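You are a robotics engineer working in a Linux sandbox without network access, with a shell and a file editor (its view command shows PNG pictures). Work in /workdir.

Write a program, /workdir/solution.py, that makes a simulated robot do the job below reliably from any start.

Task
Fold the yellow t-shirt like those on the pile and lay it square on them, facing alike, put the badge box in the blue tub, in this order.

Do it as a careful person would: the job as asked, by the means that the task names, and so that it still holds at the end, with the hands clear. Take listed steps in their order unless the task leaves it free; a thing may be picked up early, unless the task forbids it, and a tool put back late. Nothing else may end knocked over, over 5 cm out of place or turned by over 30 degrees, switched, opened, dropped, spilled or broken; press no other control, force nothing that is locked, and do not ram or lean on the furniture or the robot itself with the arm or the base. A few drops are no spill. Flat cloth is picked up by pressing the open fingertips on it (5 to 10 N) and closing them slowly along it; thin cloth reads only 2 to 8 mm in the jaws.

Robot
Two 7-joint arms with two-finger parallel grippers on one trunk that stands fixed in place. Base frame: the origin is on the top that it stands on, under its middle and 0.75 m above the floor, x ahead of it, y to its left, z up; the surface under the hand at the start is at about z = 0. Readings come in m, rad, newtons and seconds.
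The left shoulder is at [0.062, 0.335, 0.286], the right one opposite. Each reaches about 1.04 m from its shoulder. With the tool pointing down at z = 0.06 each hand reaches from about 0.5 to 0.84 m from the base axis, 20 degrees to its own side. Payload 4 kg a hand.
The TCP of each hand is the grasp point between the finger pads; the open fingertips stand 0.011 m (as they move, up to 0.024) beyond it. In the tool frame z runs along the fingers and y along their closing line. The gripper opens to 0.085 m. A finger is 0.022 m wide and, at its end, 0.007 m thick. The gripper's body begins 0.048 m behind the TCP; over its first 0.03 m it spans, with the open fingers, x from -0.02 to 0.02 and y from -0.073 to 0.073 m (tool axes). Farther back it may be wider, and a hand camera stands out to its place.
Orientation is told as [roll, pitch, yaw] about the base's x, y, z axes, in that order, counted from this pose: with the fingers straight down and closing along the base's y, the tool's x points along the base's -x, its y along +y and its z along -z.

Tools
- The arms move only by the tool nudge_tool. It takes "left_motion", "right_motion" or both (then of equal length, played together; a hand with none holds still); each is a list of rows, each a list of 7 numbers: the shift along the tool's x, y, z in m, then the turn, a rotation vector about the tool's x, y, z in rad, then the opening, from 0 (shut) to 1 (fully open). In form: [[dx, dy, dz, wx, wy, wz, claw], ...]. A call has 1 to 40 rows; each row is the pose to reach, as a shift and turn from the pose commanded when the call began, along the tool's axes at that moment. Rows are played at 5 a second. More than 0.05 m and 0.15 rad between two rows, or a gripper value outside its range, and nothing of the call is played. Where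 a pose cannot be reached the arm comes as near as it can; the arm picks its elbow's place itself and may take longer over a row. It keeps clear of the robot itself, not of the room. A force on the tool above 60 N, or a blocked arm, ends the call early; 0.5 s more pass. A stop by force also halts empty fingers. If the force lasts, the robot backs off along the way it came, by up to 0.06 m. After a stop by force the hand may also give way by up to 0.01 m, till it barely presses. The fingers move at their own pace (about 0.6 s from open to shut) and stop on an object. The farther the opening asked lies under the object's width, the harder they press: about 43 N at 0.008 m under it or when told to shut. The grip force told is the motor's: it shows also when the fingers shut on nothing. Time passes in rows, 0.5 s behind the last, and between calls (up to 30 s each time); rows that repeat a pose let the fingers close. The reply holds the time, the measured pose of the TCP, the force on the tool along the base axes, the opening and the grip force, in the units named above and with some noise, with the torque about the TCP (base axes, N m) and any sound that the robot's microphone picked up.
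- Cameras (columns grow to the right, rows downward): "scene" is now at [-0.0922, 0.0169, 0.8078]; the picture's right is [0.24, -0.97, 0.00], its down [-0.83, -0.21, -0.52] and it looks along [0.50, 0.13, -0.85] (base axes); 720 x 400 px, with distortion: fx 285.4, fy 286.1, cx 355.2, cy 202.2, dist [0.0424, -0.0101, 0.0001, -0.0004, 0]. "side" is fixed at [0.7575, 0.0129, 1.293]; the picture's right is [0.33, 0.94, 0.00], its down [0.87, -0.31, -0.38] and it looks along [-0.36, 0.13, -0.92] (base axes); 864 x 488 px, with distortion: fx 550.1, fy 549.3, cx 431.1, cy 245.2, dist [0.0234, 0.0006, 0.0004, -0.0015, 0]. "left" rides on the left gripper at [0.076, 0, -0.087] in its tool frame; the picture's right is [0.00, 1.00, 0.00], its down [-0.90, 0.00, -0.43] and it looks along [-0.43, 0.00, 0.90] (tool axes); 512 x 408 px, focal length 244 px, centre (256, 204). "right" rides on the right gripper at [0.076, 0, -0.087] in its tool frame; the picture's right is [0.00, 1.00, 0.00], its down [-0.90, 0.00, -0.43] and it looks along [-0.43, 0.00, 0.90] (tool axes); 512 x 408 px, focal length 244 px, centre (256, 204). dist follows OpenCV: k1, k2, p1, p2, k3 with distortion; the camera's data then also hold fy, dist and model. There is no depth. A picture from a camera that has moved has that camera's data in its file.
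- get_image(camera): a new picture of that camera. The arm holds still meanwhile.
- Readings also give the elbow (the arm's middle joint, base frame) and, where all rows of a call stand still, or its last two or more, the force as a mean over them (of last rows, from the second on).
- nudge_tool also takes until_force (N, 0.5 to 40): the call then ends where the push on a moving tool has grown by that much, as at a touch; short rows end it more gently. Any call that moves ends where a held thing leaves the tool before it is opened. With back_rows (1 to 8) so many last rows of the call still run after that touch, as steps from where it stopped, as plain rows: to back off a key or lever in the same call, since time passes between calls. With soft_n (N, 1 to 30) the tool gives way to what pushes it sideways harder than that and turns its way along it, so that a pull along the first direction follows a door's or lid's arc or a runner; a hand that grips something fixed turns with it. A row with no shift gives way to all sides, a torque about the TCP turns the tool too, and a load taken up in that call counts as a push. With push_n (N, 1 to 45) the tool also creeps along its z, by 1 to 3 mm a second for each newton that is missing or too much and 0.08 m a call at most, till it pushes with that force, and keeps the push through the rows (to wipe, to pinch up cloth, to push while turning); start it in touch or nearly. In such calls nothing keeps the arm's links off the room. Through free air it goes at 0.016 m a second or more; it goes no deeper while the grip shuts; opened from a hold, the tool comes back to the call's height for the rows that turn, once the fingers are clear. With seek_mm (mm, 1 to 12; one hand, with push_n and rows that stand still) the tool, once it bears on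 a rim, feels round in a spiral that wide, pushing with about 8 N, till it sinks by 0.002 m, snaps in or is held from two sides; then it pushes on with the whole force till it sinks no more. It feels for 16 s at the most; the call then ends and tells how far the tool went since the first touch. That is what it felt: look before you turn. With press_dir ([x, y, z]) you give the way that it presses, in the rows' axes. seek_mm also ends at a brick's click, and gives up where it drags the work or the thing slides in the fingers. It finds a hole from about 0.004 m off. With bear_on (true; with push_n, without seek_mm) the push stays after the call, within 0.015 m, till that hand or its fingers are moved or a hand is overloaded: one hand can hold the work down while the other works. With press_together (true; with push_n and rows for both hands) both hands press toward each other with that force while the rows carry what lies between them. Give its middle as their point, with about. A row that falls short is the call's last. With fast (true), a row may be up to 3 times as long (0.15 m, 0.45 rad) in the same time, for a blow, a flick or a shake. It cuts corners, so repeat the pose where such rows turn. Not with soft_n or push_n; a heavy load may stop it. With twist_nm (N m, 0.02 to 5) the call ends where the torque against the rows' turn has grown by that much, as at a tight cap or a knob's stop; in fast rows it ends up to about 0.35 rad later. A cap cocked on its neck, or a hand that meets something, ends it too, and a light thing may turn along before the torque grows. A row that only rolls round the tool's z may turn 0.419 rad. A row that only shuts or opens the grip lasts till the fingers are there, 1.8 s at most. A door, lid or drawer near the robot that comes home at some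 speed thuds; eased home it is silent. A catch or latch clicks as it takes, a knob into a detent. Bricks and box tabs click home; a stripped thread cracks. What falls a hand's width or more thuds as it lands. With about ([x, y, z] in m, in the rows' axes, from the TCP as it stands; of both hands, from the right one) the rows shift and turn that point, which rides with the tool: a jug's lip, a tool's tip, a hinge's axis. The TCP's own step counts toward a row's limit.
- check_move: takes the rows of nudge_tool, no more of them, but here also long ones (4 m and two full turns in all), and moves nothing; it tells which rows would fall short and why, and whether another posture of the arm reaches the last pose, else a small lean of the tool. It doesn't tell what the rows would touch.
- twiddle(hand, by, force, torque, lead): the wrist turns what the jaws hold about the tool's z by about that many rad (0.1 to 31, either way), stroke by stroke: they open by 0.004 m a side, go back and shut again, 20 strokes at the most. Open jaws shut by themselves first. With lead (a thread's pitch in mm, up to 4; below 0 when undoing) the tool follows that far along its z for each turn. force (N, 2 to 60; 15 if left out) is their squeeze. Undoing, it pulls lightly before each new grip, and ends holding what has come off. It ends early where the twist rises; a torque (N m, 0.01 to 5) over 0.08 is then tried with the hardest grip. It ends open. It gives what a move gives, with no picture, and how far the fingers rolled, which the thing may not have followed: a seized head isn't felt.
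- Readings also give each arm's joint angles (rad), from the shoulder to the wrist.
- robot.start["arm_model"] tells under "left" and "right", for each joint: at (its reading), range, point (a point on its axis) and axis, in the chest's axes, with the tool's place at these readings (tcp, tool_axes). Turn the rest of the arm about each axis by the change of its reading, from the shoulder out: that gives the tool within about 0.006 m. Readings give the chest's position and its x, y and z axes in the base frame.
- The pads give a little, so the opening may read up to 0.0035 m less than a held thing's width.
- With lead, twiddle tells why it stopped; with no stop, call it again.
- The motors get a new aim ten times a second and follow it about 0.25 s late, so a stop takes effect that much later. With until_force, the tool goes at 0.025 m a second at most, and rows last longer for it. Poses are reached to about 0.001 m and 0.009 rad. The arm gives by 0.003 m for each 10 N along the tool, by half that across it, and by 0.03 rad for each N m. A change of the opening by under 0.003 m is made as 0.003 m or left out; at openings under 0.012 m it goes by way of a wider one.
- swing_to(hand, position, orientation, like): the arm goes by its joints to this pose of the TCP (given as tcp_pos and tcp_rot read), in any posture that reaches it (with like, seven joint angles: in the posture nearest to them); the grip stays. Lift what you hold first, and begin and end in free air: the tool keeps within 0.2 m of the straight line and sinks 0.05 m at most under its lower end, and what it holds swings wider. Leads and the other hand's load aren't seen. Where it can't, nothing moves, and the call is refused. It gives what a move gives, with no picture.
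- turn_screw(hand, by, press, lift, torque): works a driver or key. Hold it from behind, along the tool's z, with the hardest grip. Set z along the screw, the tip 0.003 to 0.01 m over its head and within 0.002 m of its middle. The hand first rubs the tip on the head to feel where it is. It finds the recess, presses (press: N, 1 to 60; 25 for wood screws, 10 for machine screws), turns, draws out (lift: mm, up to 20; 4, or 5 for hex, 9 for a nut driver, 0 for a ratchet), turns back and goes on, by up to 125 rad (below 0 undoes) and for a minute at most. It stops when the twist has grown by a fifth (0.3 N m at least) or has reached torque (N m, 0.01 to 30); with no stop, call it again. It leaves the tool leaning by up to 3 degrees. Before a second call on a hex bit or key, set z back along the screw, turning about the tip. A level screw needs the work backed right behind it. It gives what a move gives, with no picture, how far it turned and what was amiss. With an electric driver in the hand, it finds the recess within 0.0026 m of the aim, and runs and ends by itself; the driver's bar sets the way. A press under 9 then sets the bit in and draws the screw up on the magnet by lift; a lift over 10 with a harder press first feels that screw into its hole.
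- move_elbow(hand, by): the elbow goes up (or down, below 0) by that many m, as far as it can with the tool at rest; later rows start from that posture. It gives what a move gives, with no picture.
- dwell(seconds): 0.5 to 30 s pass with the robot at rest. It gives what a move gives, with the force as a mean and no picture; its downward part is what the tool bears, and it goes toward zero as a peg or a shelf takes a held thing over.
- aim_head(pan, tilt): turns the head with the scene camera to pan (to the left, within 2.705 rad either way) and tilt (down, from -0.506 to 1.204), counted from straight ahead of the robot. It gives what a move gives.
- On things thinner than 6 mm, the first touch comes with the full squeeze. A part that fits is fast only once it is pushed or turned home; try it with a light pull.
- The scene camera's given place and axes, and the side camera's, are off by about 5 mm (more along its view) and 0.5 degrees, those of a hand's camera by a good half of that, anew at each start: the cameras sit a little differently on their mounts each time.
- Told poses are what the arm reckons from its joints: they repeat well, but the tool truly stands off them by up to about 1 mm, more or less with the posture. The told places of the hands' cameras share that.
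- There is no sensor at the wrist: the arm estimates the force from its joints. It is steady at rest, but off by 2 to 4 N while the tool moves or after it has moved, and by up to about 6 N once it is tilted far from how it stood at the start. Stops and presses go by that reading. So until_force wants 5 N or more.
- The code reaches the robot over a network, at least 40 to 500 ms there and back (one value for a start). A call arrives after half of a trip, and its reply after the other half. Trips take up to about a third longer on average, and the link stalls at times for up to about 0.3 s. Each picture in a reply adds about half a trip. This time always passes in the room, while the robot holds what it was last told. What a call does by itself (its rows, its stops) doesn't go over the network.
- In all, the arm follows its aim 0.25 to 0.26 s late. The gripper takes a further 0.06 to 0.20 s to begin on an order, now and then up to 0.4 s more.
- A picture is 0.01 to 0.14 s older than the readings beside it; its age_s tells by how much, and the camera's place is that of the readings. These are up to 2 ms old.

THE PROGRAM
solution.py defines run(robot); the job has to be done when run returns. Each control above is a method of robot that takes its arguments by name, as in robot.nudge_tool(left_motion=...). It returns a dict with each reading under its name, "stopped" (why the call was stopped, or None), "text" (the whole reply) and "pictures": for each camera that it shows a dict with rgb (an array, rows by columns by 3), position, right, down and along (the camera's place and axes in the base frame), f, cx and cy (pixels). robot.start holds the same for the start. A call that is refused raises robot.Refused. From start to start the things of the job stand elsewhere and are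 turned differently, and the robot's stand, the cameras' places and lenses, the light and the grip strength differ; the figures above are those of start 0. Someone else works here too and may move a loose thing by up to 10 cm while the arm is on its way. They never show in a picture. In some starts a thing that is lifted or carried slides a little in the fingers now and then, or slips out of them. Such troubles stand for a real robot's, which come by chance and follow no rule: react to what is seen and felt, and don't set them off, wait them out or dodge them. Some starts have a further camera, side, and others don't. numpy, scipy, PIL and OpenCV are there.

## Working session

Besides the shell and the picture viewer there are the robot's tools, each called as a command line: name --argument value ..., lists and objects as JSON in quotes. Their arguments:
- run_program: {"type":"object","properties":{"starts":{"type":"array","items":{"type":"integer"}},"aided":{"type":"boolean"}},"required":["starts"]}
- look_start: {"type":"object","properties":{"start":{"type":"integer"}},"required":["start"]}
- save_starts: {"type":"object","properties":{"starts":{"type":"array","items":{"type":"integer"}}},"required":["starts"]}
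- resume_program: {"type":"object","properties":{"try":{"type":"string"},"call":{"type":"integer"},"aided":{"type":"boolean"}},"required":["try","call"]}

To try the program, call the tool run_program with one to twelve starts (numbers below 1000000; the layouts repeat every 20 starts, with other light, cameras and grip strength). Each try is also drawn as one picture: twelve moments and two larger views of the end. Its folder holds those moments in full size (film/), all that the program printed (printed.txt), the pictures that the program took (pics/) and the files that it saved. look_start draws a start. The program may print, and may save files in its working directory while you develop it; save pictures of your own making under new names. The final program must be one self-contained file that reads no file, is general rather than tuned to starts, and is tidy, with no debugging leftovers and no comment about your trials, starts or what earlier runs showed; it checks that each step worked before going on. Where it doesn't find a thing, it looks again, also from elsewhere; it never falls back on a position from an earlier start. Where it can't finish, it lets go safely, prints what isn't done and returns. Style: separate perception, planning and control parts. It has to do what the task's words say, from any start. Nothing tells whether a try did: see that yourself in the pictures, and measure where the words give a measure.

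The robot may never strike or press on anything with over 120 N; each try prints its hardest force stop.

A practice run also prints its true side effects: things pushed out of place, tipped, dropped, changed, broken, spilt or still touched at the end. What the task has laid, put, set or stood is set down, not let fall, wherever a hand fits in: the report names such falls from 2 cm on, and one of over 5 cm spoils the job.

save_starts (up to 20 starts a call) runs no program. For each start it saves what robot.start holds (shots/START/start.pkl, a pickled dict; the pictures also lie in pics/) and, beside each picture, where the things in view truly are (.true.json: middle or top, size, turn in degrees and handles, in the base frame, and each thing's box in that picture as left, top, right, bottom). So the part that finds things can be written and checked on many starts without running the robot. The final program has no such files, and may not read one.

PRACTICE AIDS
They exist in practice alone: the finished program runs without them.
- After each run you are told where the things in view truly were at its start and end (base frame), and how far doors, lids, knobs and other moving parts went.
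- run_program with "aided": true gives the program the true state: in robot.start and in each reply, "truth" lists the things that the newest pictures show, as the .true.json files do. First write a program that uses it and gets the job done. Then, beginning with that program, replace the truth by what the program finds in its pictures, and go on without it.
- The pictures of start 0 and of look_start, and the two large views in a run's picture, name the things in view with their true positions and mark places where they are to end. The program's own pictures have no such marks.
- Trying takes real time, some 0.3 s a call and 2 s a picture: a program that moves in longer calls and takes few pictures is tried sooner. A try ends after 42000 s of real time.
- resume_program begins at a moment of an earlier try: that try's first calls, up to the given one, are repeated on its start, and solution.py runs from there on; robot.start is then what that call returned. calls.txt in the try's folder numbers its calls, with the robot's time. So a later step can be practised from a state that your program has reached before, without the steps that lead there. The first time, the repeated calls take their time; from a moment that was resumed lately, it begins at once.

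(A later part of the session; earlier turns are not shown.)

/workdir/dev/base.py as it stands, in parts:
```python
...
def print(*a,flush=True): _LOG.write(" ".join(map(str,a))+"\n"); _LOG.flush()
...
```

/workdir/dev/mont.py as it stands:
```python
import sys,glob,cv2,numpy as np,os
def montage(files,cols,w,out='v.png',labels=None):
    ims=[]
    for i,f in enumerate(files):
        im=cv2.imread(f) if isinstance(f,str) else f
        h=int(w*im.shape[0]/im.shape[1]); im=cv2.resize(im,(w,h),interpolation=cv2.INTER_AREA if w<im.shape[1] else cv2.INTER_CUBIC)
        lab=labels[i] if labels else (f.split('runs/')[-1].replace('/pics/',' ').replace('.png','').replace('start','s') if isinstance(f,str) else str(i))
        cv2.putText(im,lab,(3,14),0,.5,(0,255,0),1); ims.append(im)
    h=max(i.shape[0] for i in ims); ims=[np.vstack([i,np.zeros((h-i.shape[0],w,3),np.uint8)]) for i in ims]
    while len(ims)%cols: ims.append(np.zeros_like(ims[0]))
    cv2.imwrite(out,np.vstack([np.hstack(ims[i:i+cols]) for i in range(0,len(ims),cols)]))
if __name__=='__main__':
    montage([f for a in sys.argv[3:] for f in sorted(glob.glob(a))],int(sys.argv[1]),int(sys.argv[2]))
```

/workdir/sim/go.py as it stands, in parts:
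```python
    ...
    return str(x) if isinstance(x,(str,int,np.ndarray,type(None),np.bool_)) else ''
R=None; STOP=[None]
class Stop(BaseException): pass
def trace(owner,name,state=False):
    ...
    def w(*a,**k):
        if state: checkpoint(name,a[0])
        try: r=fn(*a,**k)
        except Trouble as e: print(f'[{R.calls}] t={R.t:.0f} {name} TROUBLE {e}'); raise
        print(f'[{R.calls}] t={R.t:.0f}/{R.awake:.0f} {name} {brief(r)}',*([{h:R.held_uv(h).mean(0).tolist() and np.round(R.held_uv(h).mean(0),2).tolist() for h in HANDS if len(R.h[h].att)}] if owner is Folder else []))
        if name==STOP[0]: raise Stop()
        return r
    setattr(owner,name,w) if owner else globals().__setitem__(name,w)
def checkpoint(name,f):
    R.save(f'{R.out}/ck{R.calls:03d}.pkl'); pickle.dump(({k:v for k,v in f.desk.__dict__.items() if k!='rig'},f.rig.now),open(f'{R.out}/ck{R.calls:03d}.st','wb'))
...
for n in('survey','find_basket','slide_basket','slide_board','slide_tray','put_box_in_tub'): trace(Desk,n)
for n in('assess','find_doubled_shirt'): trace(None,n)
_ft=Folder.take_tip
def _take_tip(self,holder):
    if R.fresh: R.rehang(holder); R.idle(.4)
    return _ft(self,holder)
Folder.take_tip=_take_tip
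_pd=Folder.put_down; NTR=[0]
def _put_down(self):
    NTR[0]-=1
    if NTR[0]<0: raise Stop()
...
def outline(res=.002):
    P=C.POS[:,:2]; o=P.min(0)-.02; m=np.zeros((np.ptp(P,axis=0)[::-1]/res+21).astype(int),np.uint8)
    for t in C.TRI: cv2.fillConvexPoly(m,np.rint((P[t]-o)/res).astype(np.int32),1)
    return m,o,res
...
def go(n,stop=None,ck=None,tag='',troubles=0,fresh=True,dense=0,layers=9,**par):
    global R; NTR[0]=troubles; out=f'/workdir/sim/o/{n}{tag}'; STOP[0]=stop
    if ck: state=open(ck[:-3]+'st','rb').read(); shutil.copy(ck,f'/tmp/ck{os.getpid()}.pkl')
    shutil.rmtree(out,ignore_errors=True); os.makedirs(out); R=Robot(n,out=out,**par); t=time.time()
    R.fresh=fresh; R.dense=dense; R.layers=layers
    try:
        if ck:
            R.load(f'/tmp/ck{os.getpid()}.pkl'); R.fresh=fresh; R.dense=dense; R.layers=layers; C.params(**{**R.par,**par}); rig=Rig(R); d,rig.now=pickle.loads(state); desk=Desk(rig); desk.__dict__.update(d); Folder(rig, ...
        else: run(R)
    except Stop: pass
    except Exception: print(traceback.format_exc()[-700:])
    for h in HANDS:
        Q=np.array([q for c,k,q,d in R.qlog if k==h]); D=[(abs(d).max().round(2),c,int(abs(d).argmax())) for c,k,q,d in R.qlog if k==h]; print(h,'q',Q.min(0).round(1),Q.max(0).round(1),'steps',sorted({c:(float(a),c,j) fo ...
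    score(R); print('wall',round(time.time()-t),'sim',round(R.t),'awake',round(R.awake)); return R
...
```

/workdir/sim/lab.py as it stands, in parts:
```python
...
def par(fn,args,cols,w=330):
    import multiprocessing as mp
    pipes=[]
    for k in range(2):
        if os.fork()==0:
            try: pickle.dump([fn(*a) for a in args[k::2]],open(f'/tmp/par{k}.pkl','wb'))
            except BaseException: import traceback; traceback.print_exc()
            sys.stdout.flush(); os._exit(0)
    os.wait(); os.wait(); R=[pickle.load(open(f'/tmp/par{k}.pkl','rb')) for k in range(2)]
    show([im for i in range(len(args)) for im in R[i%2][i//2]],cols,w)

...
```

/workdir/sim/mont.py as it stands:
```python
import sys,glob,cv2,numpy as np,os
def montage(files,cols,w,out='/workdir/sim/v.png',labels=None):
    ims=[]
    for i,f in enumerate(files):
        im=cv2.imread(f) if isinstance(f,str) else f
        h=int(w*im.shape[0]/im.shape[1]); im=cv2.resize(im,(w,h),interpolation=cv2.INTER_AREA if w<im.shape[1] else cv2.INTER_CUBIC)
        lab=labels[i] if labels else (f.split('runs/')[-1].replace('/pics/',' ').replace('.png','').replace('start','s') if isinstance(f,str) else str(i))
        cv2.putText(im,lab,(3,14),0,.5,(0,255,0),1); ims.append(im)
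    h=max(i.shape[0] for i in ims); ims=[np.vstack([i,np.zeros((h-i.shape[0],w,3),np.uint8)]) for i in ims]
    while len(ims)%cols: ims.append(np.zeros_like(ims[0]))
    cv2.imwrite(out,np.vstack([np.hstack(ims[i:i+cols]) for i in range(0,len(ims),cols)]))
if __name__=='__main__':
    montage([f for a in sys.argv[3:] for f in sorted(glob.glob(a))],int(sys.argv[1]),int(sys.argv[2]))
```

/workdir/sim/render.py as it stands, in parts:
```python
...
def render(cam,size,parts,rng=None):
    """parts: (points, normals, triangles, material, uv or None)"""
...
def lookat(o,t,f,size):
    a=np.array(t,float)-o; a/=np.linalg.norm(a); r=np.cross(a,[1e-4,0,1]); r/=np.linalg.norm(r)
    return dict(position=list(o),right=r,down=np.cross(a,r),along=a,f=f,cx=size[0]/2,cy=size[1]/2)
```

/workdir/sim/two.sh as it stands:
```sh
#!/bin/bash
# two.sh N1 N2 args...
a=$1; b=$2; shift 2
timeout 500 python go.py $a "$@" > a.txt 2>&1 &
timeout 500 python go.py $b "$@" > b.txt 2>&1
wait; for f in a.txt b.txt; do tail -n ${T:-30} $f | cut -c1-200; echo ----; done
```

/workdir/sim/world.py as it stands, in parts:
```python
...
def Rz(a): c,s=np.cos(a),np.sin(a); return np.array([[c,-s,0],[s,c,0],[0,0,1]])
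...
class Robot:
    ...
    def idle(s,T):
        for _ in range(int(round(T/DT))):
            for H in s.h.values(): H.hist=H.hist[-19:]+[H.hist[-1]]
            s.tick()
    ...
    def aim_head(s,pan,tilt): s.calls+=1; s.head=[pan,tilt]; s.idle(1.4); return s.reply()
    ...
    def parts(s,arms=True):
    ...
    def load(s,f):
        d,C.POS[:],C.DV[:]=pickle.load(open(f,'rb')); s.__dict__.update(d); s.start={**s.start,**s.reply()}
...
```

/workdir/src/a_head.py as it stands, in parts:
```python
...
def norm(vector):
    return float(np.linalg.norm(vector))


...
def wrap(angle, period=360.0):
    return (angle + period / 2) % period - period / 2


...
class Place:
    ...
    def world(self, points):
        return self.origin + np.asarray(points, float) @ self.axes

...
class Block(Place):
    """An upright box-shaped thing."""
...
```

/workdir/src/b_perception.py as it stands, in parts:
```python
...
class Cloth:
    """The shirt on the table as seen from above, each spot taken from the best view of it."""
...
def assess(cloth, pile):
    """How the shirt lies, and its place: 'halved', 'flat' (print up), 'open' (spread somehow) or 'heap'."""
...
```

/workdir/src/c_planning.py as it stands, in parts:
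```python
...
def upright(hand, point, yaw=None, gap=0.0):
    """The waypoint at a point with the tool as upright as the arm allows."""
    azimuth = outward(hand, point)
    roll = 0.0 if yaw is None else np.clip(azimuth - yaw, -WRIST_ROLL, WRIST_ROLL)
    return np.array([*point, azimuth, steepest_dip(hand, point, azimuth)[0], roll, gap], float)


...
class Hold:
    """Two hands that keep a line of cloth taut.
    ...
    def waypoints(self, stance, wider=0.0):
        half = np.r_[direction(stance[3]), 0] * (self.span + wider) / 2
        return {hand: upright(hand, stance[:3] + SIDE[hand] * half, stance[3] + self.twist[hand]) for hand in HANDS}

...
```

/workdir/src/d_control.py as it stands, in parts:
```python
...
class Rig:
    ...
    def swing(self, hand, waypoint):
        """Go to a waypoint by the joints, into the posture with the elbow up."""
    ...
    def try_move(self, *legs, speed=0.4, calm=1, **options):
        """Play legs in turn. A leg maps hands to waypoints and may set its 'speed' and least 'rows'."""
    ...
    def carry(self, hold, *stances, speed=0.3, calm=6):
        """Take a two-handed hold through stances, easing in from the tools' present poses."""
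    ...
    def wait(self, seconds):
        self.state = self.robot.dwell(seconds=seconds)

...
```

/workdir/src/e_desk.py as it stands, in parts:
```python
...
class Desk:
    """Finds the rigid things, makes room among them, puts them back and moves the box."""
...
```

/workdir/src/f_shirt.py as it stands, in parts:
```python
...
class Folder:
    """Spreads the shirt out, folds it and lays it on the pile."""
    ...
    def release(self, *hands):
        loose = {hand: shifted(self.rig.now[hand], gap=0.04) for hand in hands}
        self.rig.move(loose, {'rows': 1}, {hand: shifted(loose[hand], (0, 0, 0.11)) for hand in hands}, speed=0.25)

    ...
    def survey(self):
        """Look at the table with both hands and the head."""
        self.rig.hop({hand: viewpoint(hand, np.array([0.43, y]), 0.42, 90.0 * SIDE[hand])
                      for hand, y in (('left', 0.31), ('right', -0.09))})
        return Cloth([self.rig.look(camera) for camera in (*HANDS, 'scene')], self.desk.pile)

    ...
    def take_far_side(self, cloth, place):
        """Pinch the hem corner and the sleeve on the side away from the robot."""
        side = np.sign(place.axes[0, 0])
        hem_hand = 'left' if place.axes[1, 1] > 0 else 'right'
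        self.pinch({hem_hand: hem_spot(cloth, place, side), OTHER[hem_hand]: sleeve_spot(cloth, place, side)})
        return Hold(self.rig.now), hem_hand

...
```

View /workdir/sim/v.png

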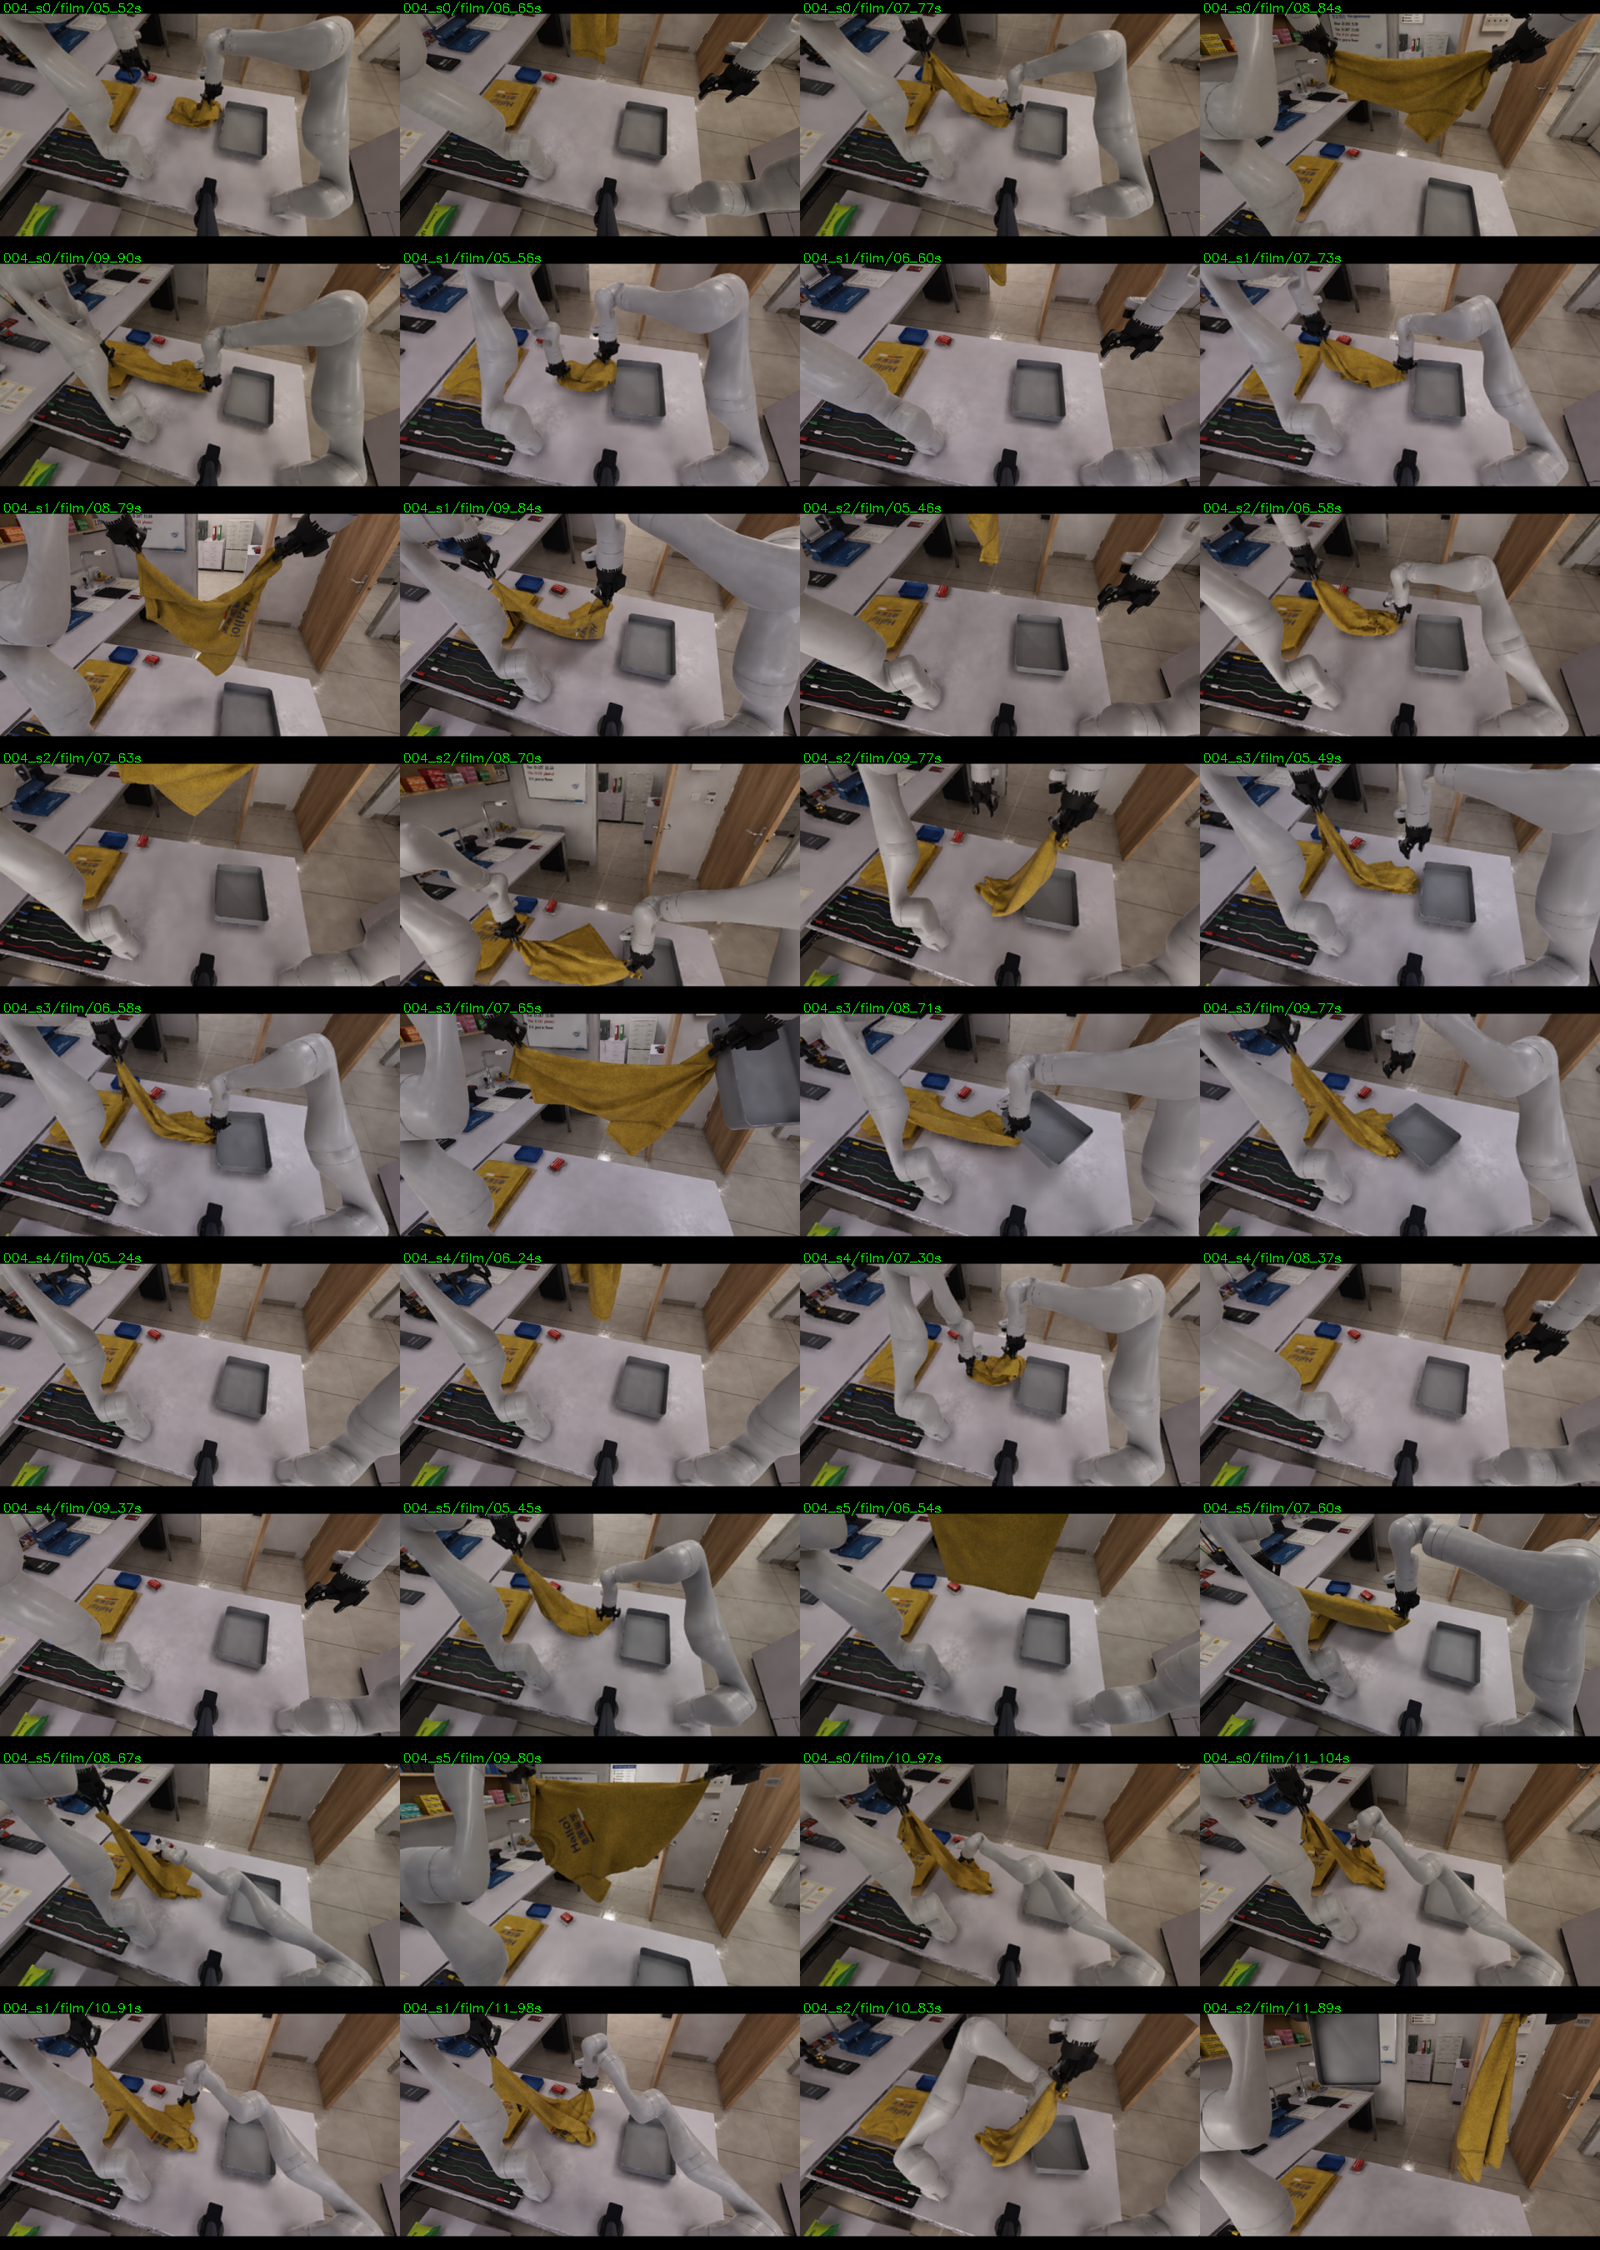

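```bash
cd /workdir/sim; cat > lab2.py <<'E'
import go as G
from go import *
def setup(n=0,quiet=True,**par):
    R=Robot(n,verbose=not quiet,**par); G.R=R; R.fresh=True; R.th['basket'].c[1]=-.375
    for k in('tray','box'): R.th[k].c[:2]=.66,.57
    rig=Rig(R); desk=Desk(rig); f=Folder(rig,desk); T=R.th['pile']; b=R.th['basket']
    desk.pile=Block(T.c[0],T.c[1],np.degrees(T.yaw)-90,(.363,.287,.045)); desk.basket=Block(b.c[0],b.c[1],0,BASKET)
    C.POS[:,1]-=.27; C.POS[:,2]+=.0
    for h in HANDS: rig.swing(h,upright(h,(.42,.3*SIDE[h],.3),0.,OPEN))
    rig.aim_head((0.55,0.085,0.07)); return R,rig,desk,f
def flat(R,xc,y0,up,rev=False):
    C.POS[:,0]=xc+(-1 if up!=rev else 1)*C.UV[:,0]; C.POS[:,1]=y0+(.675-C.UV[:,1] if rev else C.UV[:,1]); C.POS[:,2]=.001; C.DV[:]=0; R.quiet=0
def txt(im,t): im=im[...,::-1].copy(); cv2.putText(im,t,(4,16),0,.55,(0,255,0),2); return im
def top(R,c=(.42,.15),span=.95,t=''): return txt(RD.render(RD.lookat(np.array([c[0]-.001,c[1],3.]),(*c,0),480*3/span,(480,400)),(480,400),R.parts(False)[:-14]),t)
def look(R,o,c,span=.6,t='',arms=False):
    o=np.array(c)+np.array(o,float); return txt(RD.render(RD.lookat(o,c,480*np.linalg.norm(o-c)/span,(480,400)),(480,400),R.parts(arms)),t)
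def flatness():
    best=None
    for m in(1,-1):
        U=C.UV*[m,1]; k=abs(C.UV[:,0])<.2; A=U[k]-U[k].mean(0); B=C.POS[k,:2]-C.POS[k,:2].mean(0); a=np.arctan2((A[:,0]*B[:,1]-A[:,1]*B[:,0]).sum(),(A*B).sum()); e=np.linalg.norm(A@Rz(a)[:2,:2].T-B,axis=1)
        if best is None or e.mean()<best[0]: best=(e.mean(),e.max(),np.degrees(a))
    return f'e{best[0]*1000:.0f}/{best[1]*1000:.0f} a{wrap(best[2],180):.0f}'
def par(fn,args,cols,w=330):
    for k in range(2):
        if os.fork()==0:
            out=[]
            for a in args[k::2]:
                try: out.append(fn(*a))
                except BaseException: print(a,traceback.format_exc()[-500:]); out.append([np.zeros((400,480,3),np.uint8)])
            pickle.dump(out,open(f'/tmp/par{k}.pkl','wb')); sys.stdout.flush(); os._exit(0)
    os.wait(); os.wait(); Q=[pickle.load(open(f'/tmp/par{k}.pkl','rb')) for k in range(2)]
    ims=[im for i in range(len(args)) for im in Q[i%2][i//2]]; mont.montage(ims,cols,w,labels=['']*len(ims))
G.QUIET[0]=True
E
python - <<'E'
p='/workdir/sim/go.py'; s=open(p).read()
s=s.replace("R=None; STOP=[None]","R=None; STOP=[None]; QUIET=[False]")
s=s.replace("        if state: checkpoint(name,a[0])\n","        if QUIET[0]: return fn(*a,**k)\n        if state: checkpoint(name,a[0])\n")
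open(p,'w').write(s)
E
cat > y1.py <<'E'
from lab2 import *
def go(lb,var):
    R,rig,desk,f=setup(lb=lb); flat(R,.44,-.22,False); c=f.survey(); st,pl=assess(c,desk.pile)
    hold,hem=f.take_far_side(c,pl); y=RIGHT_END+hold.span/2+.1; line=92; x,_,_,turn=hold.stance
    top_=(.8,.63) if var==0 else (.84,.5) if var==1 else (.86,.36)
    rig.carry(hold,(max(x,.45),y,.3,(turn+line)/2),(.62,y,.66,line),(top_[0],y,.63,line),(top_[0],y,top_[1],line))
    rig.try_move(hold.waypoints(hold.stance,.05),speed=.025,until_force=6); hold.span=Hold(rig.now).span-.006
    ims=[look(R,(2,0,.3),(.8,y,top_[1]-.28),.9,f'{lb} {var}')]
    rig.carry(hold,(NEAR_X+.015,y,.025,line),(NEAR_X,y,.01,line),calm=3); ims.append(top(R)); f.release(*HANDS); R.idle(.5)
    ims.append(top(R,t=flatness())); return ims
par(go,[(lb,v) for lb in(.012,.02) for v in(0,1,2)],6,320)
E
time python y1.py
```

```text
real	0m21.594s
user	0m36.794s
sys	0m0.291s
```

View /workdir/sim/v.png

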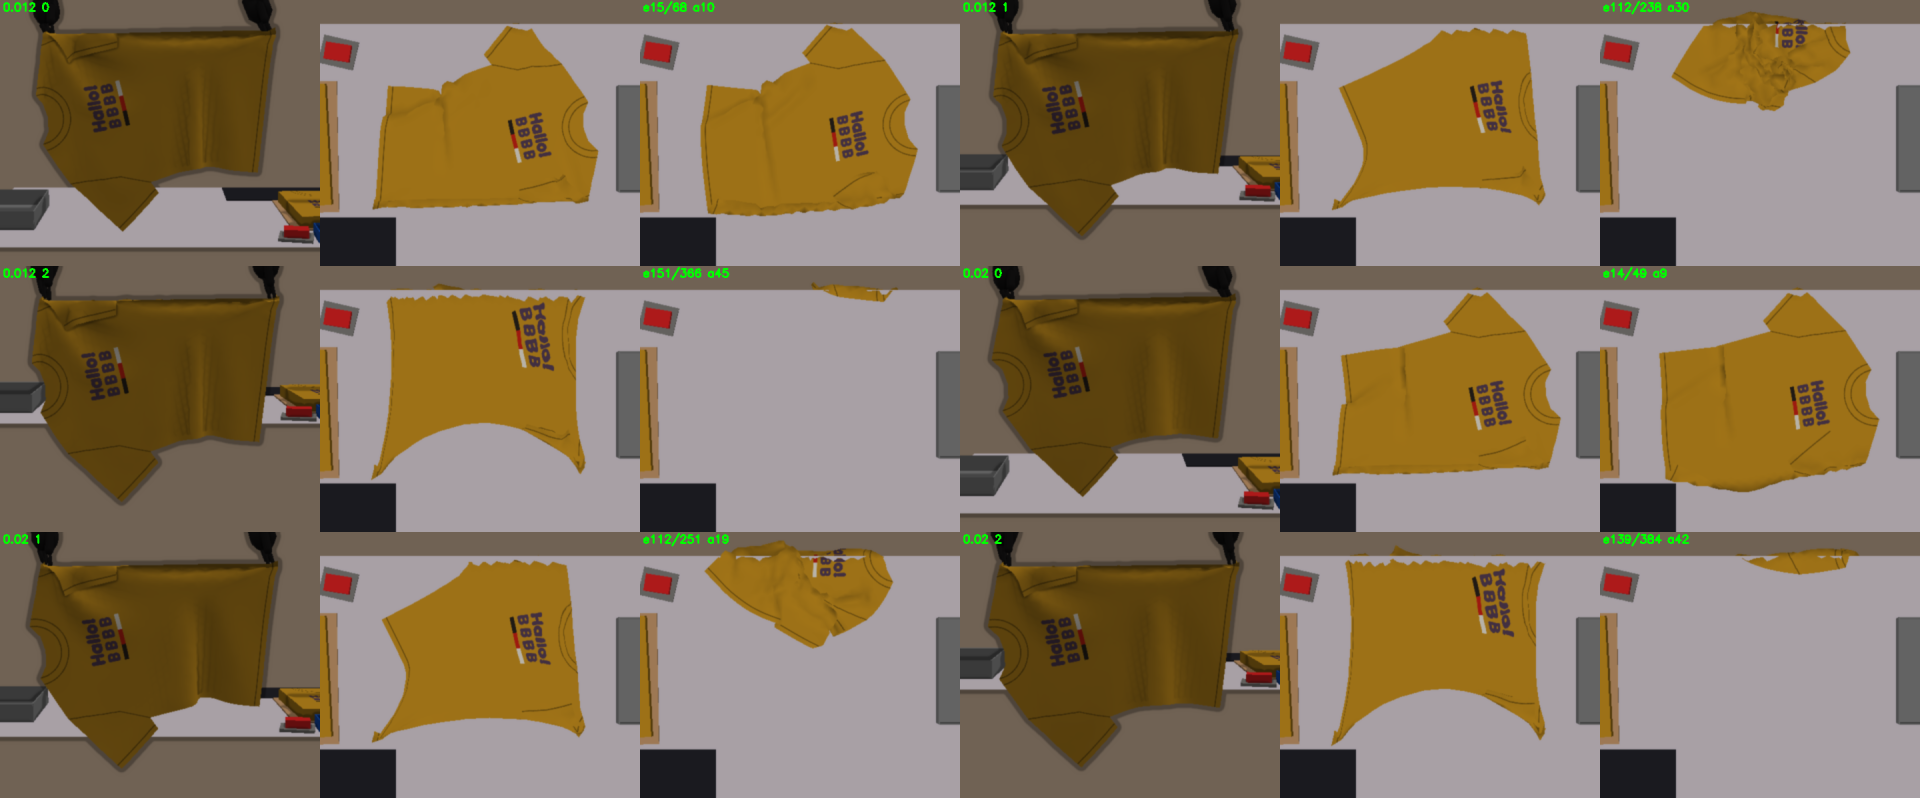

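```bash
cd /workdir/sim; python - <<'E'
p='/workdir/sim/go.py'; s=open(p).read()
s=s.replace("for n in('assess','find_doubled_shirt'): trace(None,n)","""for n in('assess','find_doubled_shirt'): trace(None,n)
_find=Cloth.find
def _f(self,outline):
    pl,m=_find(self,outline)
    if not QUIET[0]:
        im=np.dstack([self.mask*200,self.ink*255,~self.seen*100]).astype(np.uint8); cv2.polylines(im,[np.rint(((pl.world(outline)-TABLE[0])/CELL)[:,::-1]).astype(np.int32)],True,(0,255,255)); im=im[::-1,::-1].copy()
        cv2.putText(im,f'{m:.2f} {pl.angle:.0f}',(4,350),0,.8,(0,255,0),2); cv2.imwrite(f'{R.out}/m{R.calls:03d}_{outline[:,1].max():.2f}.png',im)
    return pl,m
Cloth.find=_f""")
s=s.replace("R=Robot(n,out=out,**par)","par={'lb':.02,**par}; R=Robot(n,out=out,**par)")
open(p,'w').write(s)
p='/workdir/sim/go.py'; s=open(p).read()
s=s.replace("        if name==STOP[0]: raise Stop()\n","        if name==STOP[0]: STOP[1]-=1\n        if STOP[1]<=0: raise Stop()\n").replace("STOP=[None]","STOP=[None,1]").replace("STOP[0]=stop","STOP[:]=stop,times").replace("tag='',","tag='',times=1,")
open(p,'w').write(s)
E
T=18 ./two.sh 3 6 "stop='assess'" times=3;  python mont.py 4 480 'o/3/m*0.68.png' 'o/6/m*0.68.png'
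```

```text
[95] t=146/80 take_tip None {'left': [0.15, 0.64], 'right': [-0.02, 0.27]}
[97] t=152/87 hand_over None {'left': [0.15, 0.64]}
[103] t=154/88 find_tip [0.591 0.052 0.288] {'left': [0.11, 0.66]}
[109] t=159/93 find_tip [0.585 0.034 0.294] {'left': [0.11, 0.66]}
[110] t=162/96 take_tip None {'left': [0.11, 0.66], 'right': [0.08, 0.0]}
[112] t=169/103 hand_over None {'right': [0.08, 0.0]}
[118] t=171/105 find_tip [ 0.533 -0.122  0.238] {'right': [0.08, 0.0]}
[119] t=174/108 take_tip None {'left': [-0.2, 0.66], 'right': [0.08, 0.0]}
[120] t=178/112 take_corners None {'left': [-0.2, 0.66], 'right': [0.08, 0.0]}
[122] t=182/116 find_doubled_shirt (0.518,left,P([ 0.412 -0.143] 35),1,34.643)
[122] t=182 take_side TROUBLE the shirt is not held by a hem corner and the sleeve across
[122] t=182 next_step TROUBLE the shirt is not held by a hem corner and the sleeve across
Trying again: the shirt is not held by a hem corner and the sleeve across.
left q [-0.9 -0.2 -0.5  0.6 -2.5  0.4 -1.6] [0.3 1.1 0.8 2.4 0.2 1.9 0.8] steps [(0.57, 120, 4), (0.4, 43, 6), (0.34, 82, 4), (0.32, 76, 3)]
right q [-0.6 -0.2 -0.3  0.6 -2.3  0.4 -2.6] [0.9 1.  0.4 2.4 0.2 1.8 1.2] steps [(0.5, 66, 4), (0.32, 67, 3), (0.31, 121, 3), (0.31, 76, 3)]
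RESULT x -0.195 0.141 y -0.929 -0.18 size [0.335 0.749] neck [-0.133 -0.867] top 0.055
{'basket': [0.0, -0.275, 0.0], 'board': [0.0, 0.0, 0.0], 'pile': [0.0, 0.0, 0.0], 'box': [0.049, 0.07, 0.0], 'tub': [0.0, 0.0, 0.0], 'tray': [0.037, 0.067, 0.0]}
wall 55 sim 182 awake 116
----
[74] t=113/39 take_tip None {'left': [-0.34, 0.18], 'right': [0.21, 0.66]}
[75] t=117/43 take_corners None {'left': [-0.34, 0.18], 'right': [0.21, 0.66]}
[77] t=121/47 find_doubled_shirt (0.955,right,P([0.542 0.381] 133),-1,46.945)
[82] t=129/55 pinch None {'left': [0.24, 0.1], 'right': [0.21, 0.66]}
[82] t=129/55 take_side (,right) {'left': [0.24, 0.1], 'right': [0.21, 0.66]}
[86] t=143/68 spread None {}
[86] t=143/68 next_step False {}
[90] t=145/68 assess (open,P([0.491 0.431] 166))
[92] t=149/71 pinch None {'left': [-0.26, 0.13], 'right': [-0.21, 0.64]}
[92] t=149/71 take_far_side (,right) {'left': [-0.26, 0.13], 'right': [-0.21, 0.64]}
[96] t=162/84 spread None {}
[96] t=162/84 next_step False {}
[100] t=165/85 assess (open,P([0.47  0.391] 175))
left q [-0.9 -0.2 -0.4  0.6 -2.1  0.4 -1.6] [0.3 1.1 0.9 2.4 0.3 1.9 1.1] steps [(0.44, 53, 5), (0.4, 79, 3), (0.33, 10, 3), (0.32, 95, 3)]
right q [-0.4 -0.2 -0.3  0.6 -2.3  0.4 -2.6] [0.8 1.  0.4 2.4 0.2 1.8 1.2] steps [(0.56, 75, 4), (0.32, 76, 3), (0.31, 95, 3), (0.31, 85, 3)]
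RESULT x -0.204 0.362 y -0.991 -0.356 size [0.566 0.635] neck [ 0.06  -0.399] top 0.028
{'basket': [0.0, -0.266, 0.0], 'board': [0.0, 0.0, 0.0], 'pile': [0.0, 0.0, 0.0], 'box': [0.083, 0.091, 0.0], 'tub': [0.0, 0.0, 0.0], 'tray': [0.081, 0.082, 0.0]}
wall 48 sim 165 awake 85
----
```

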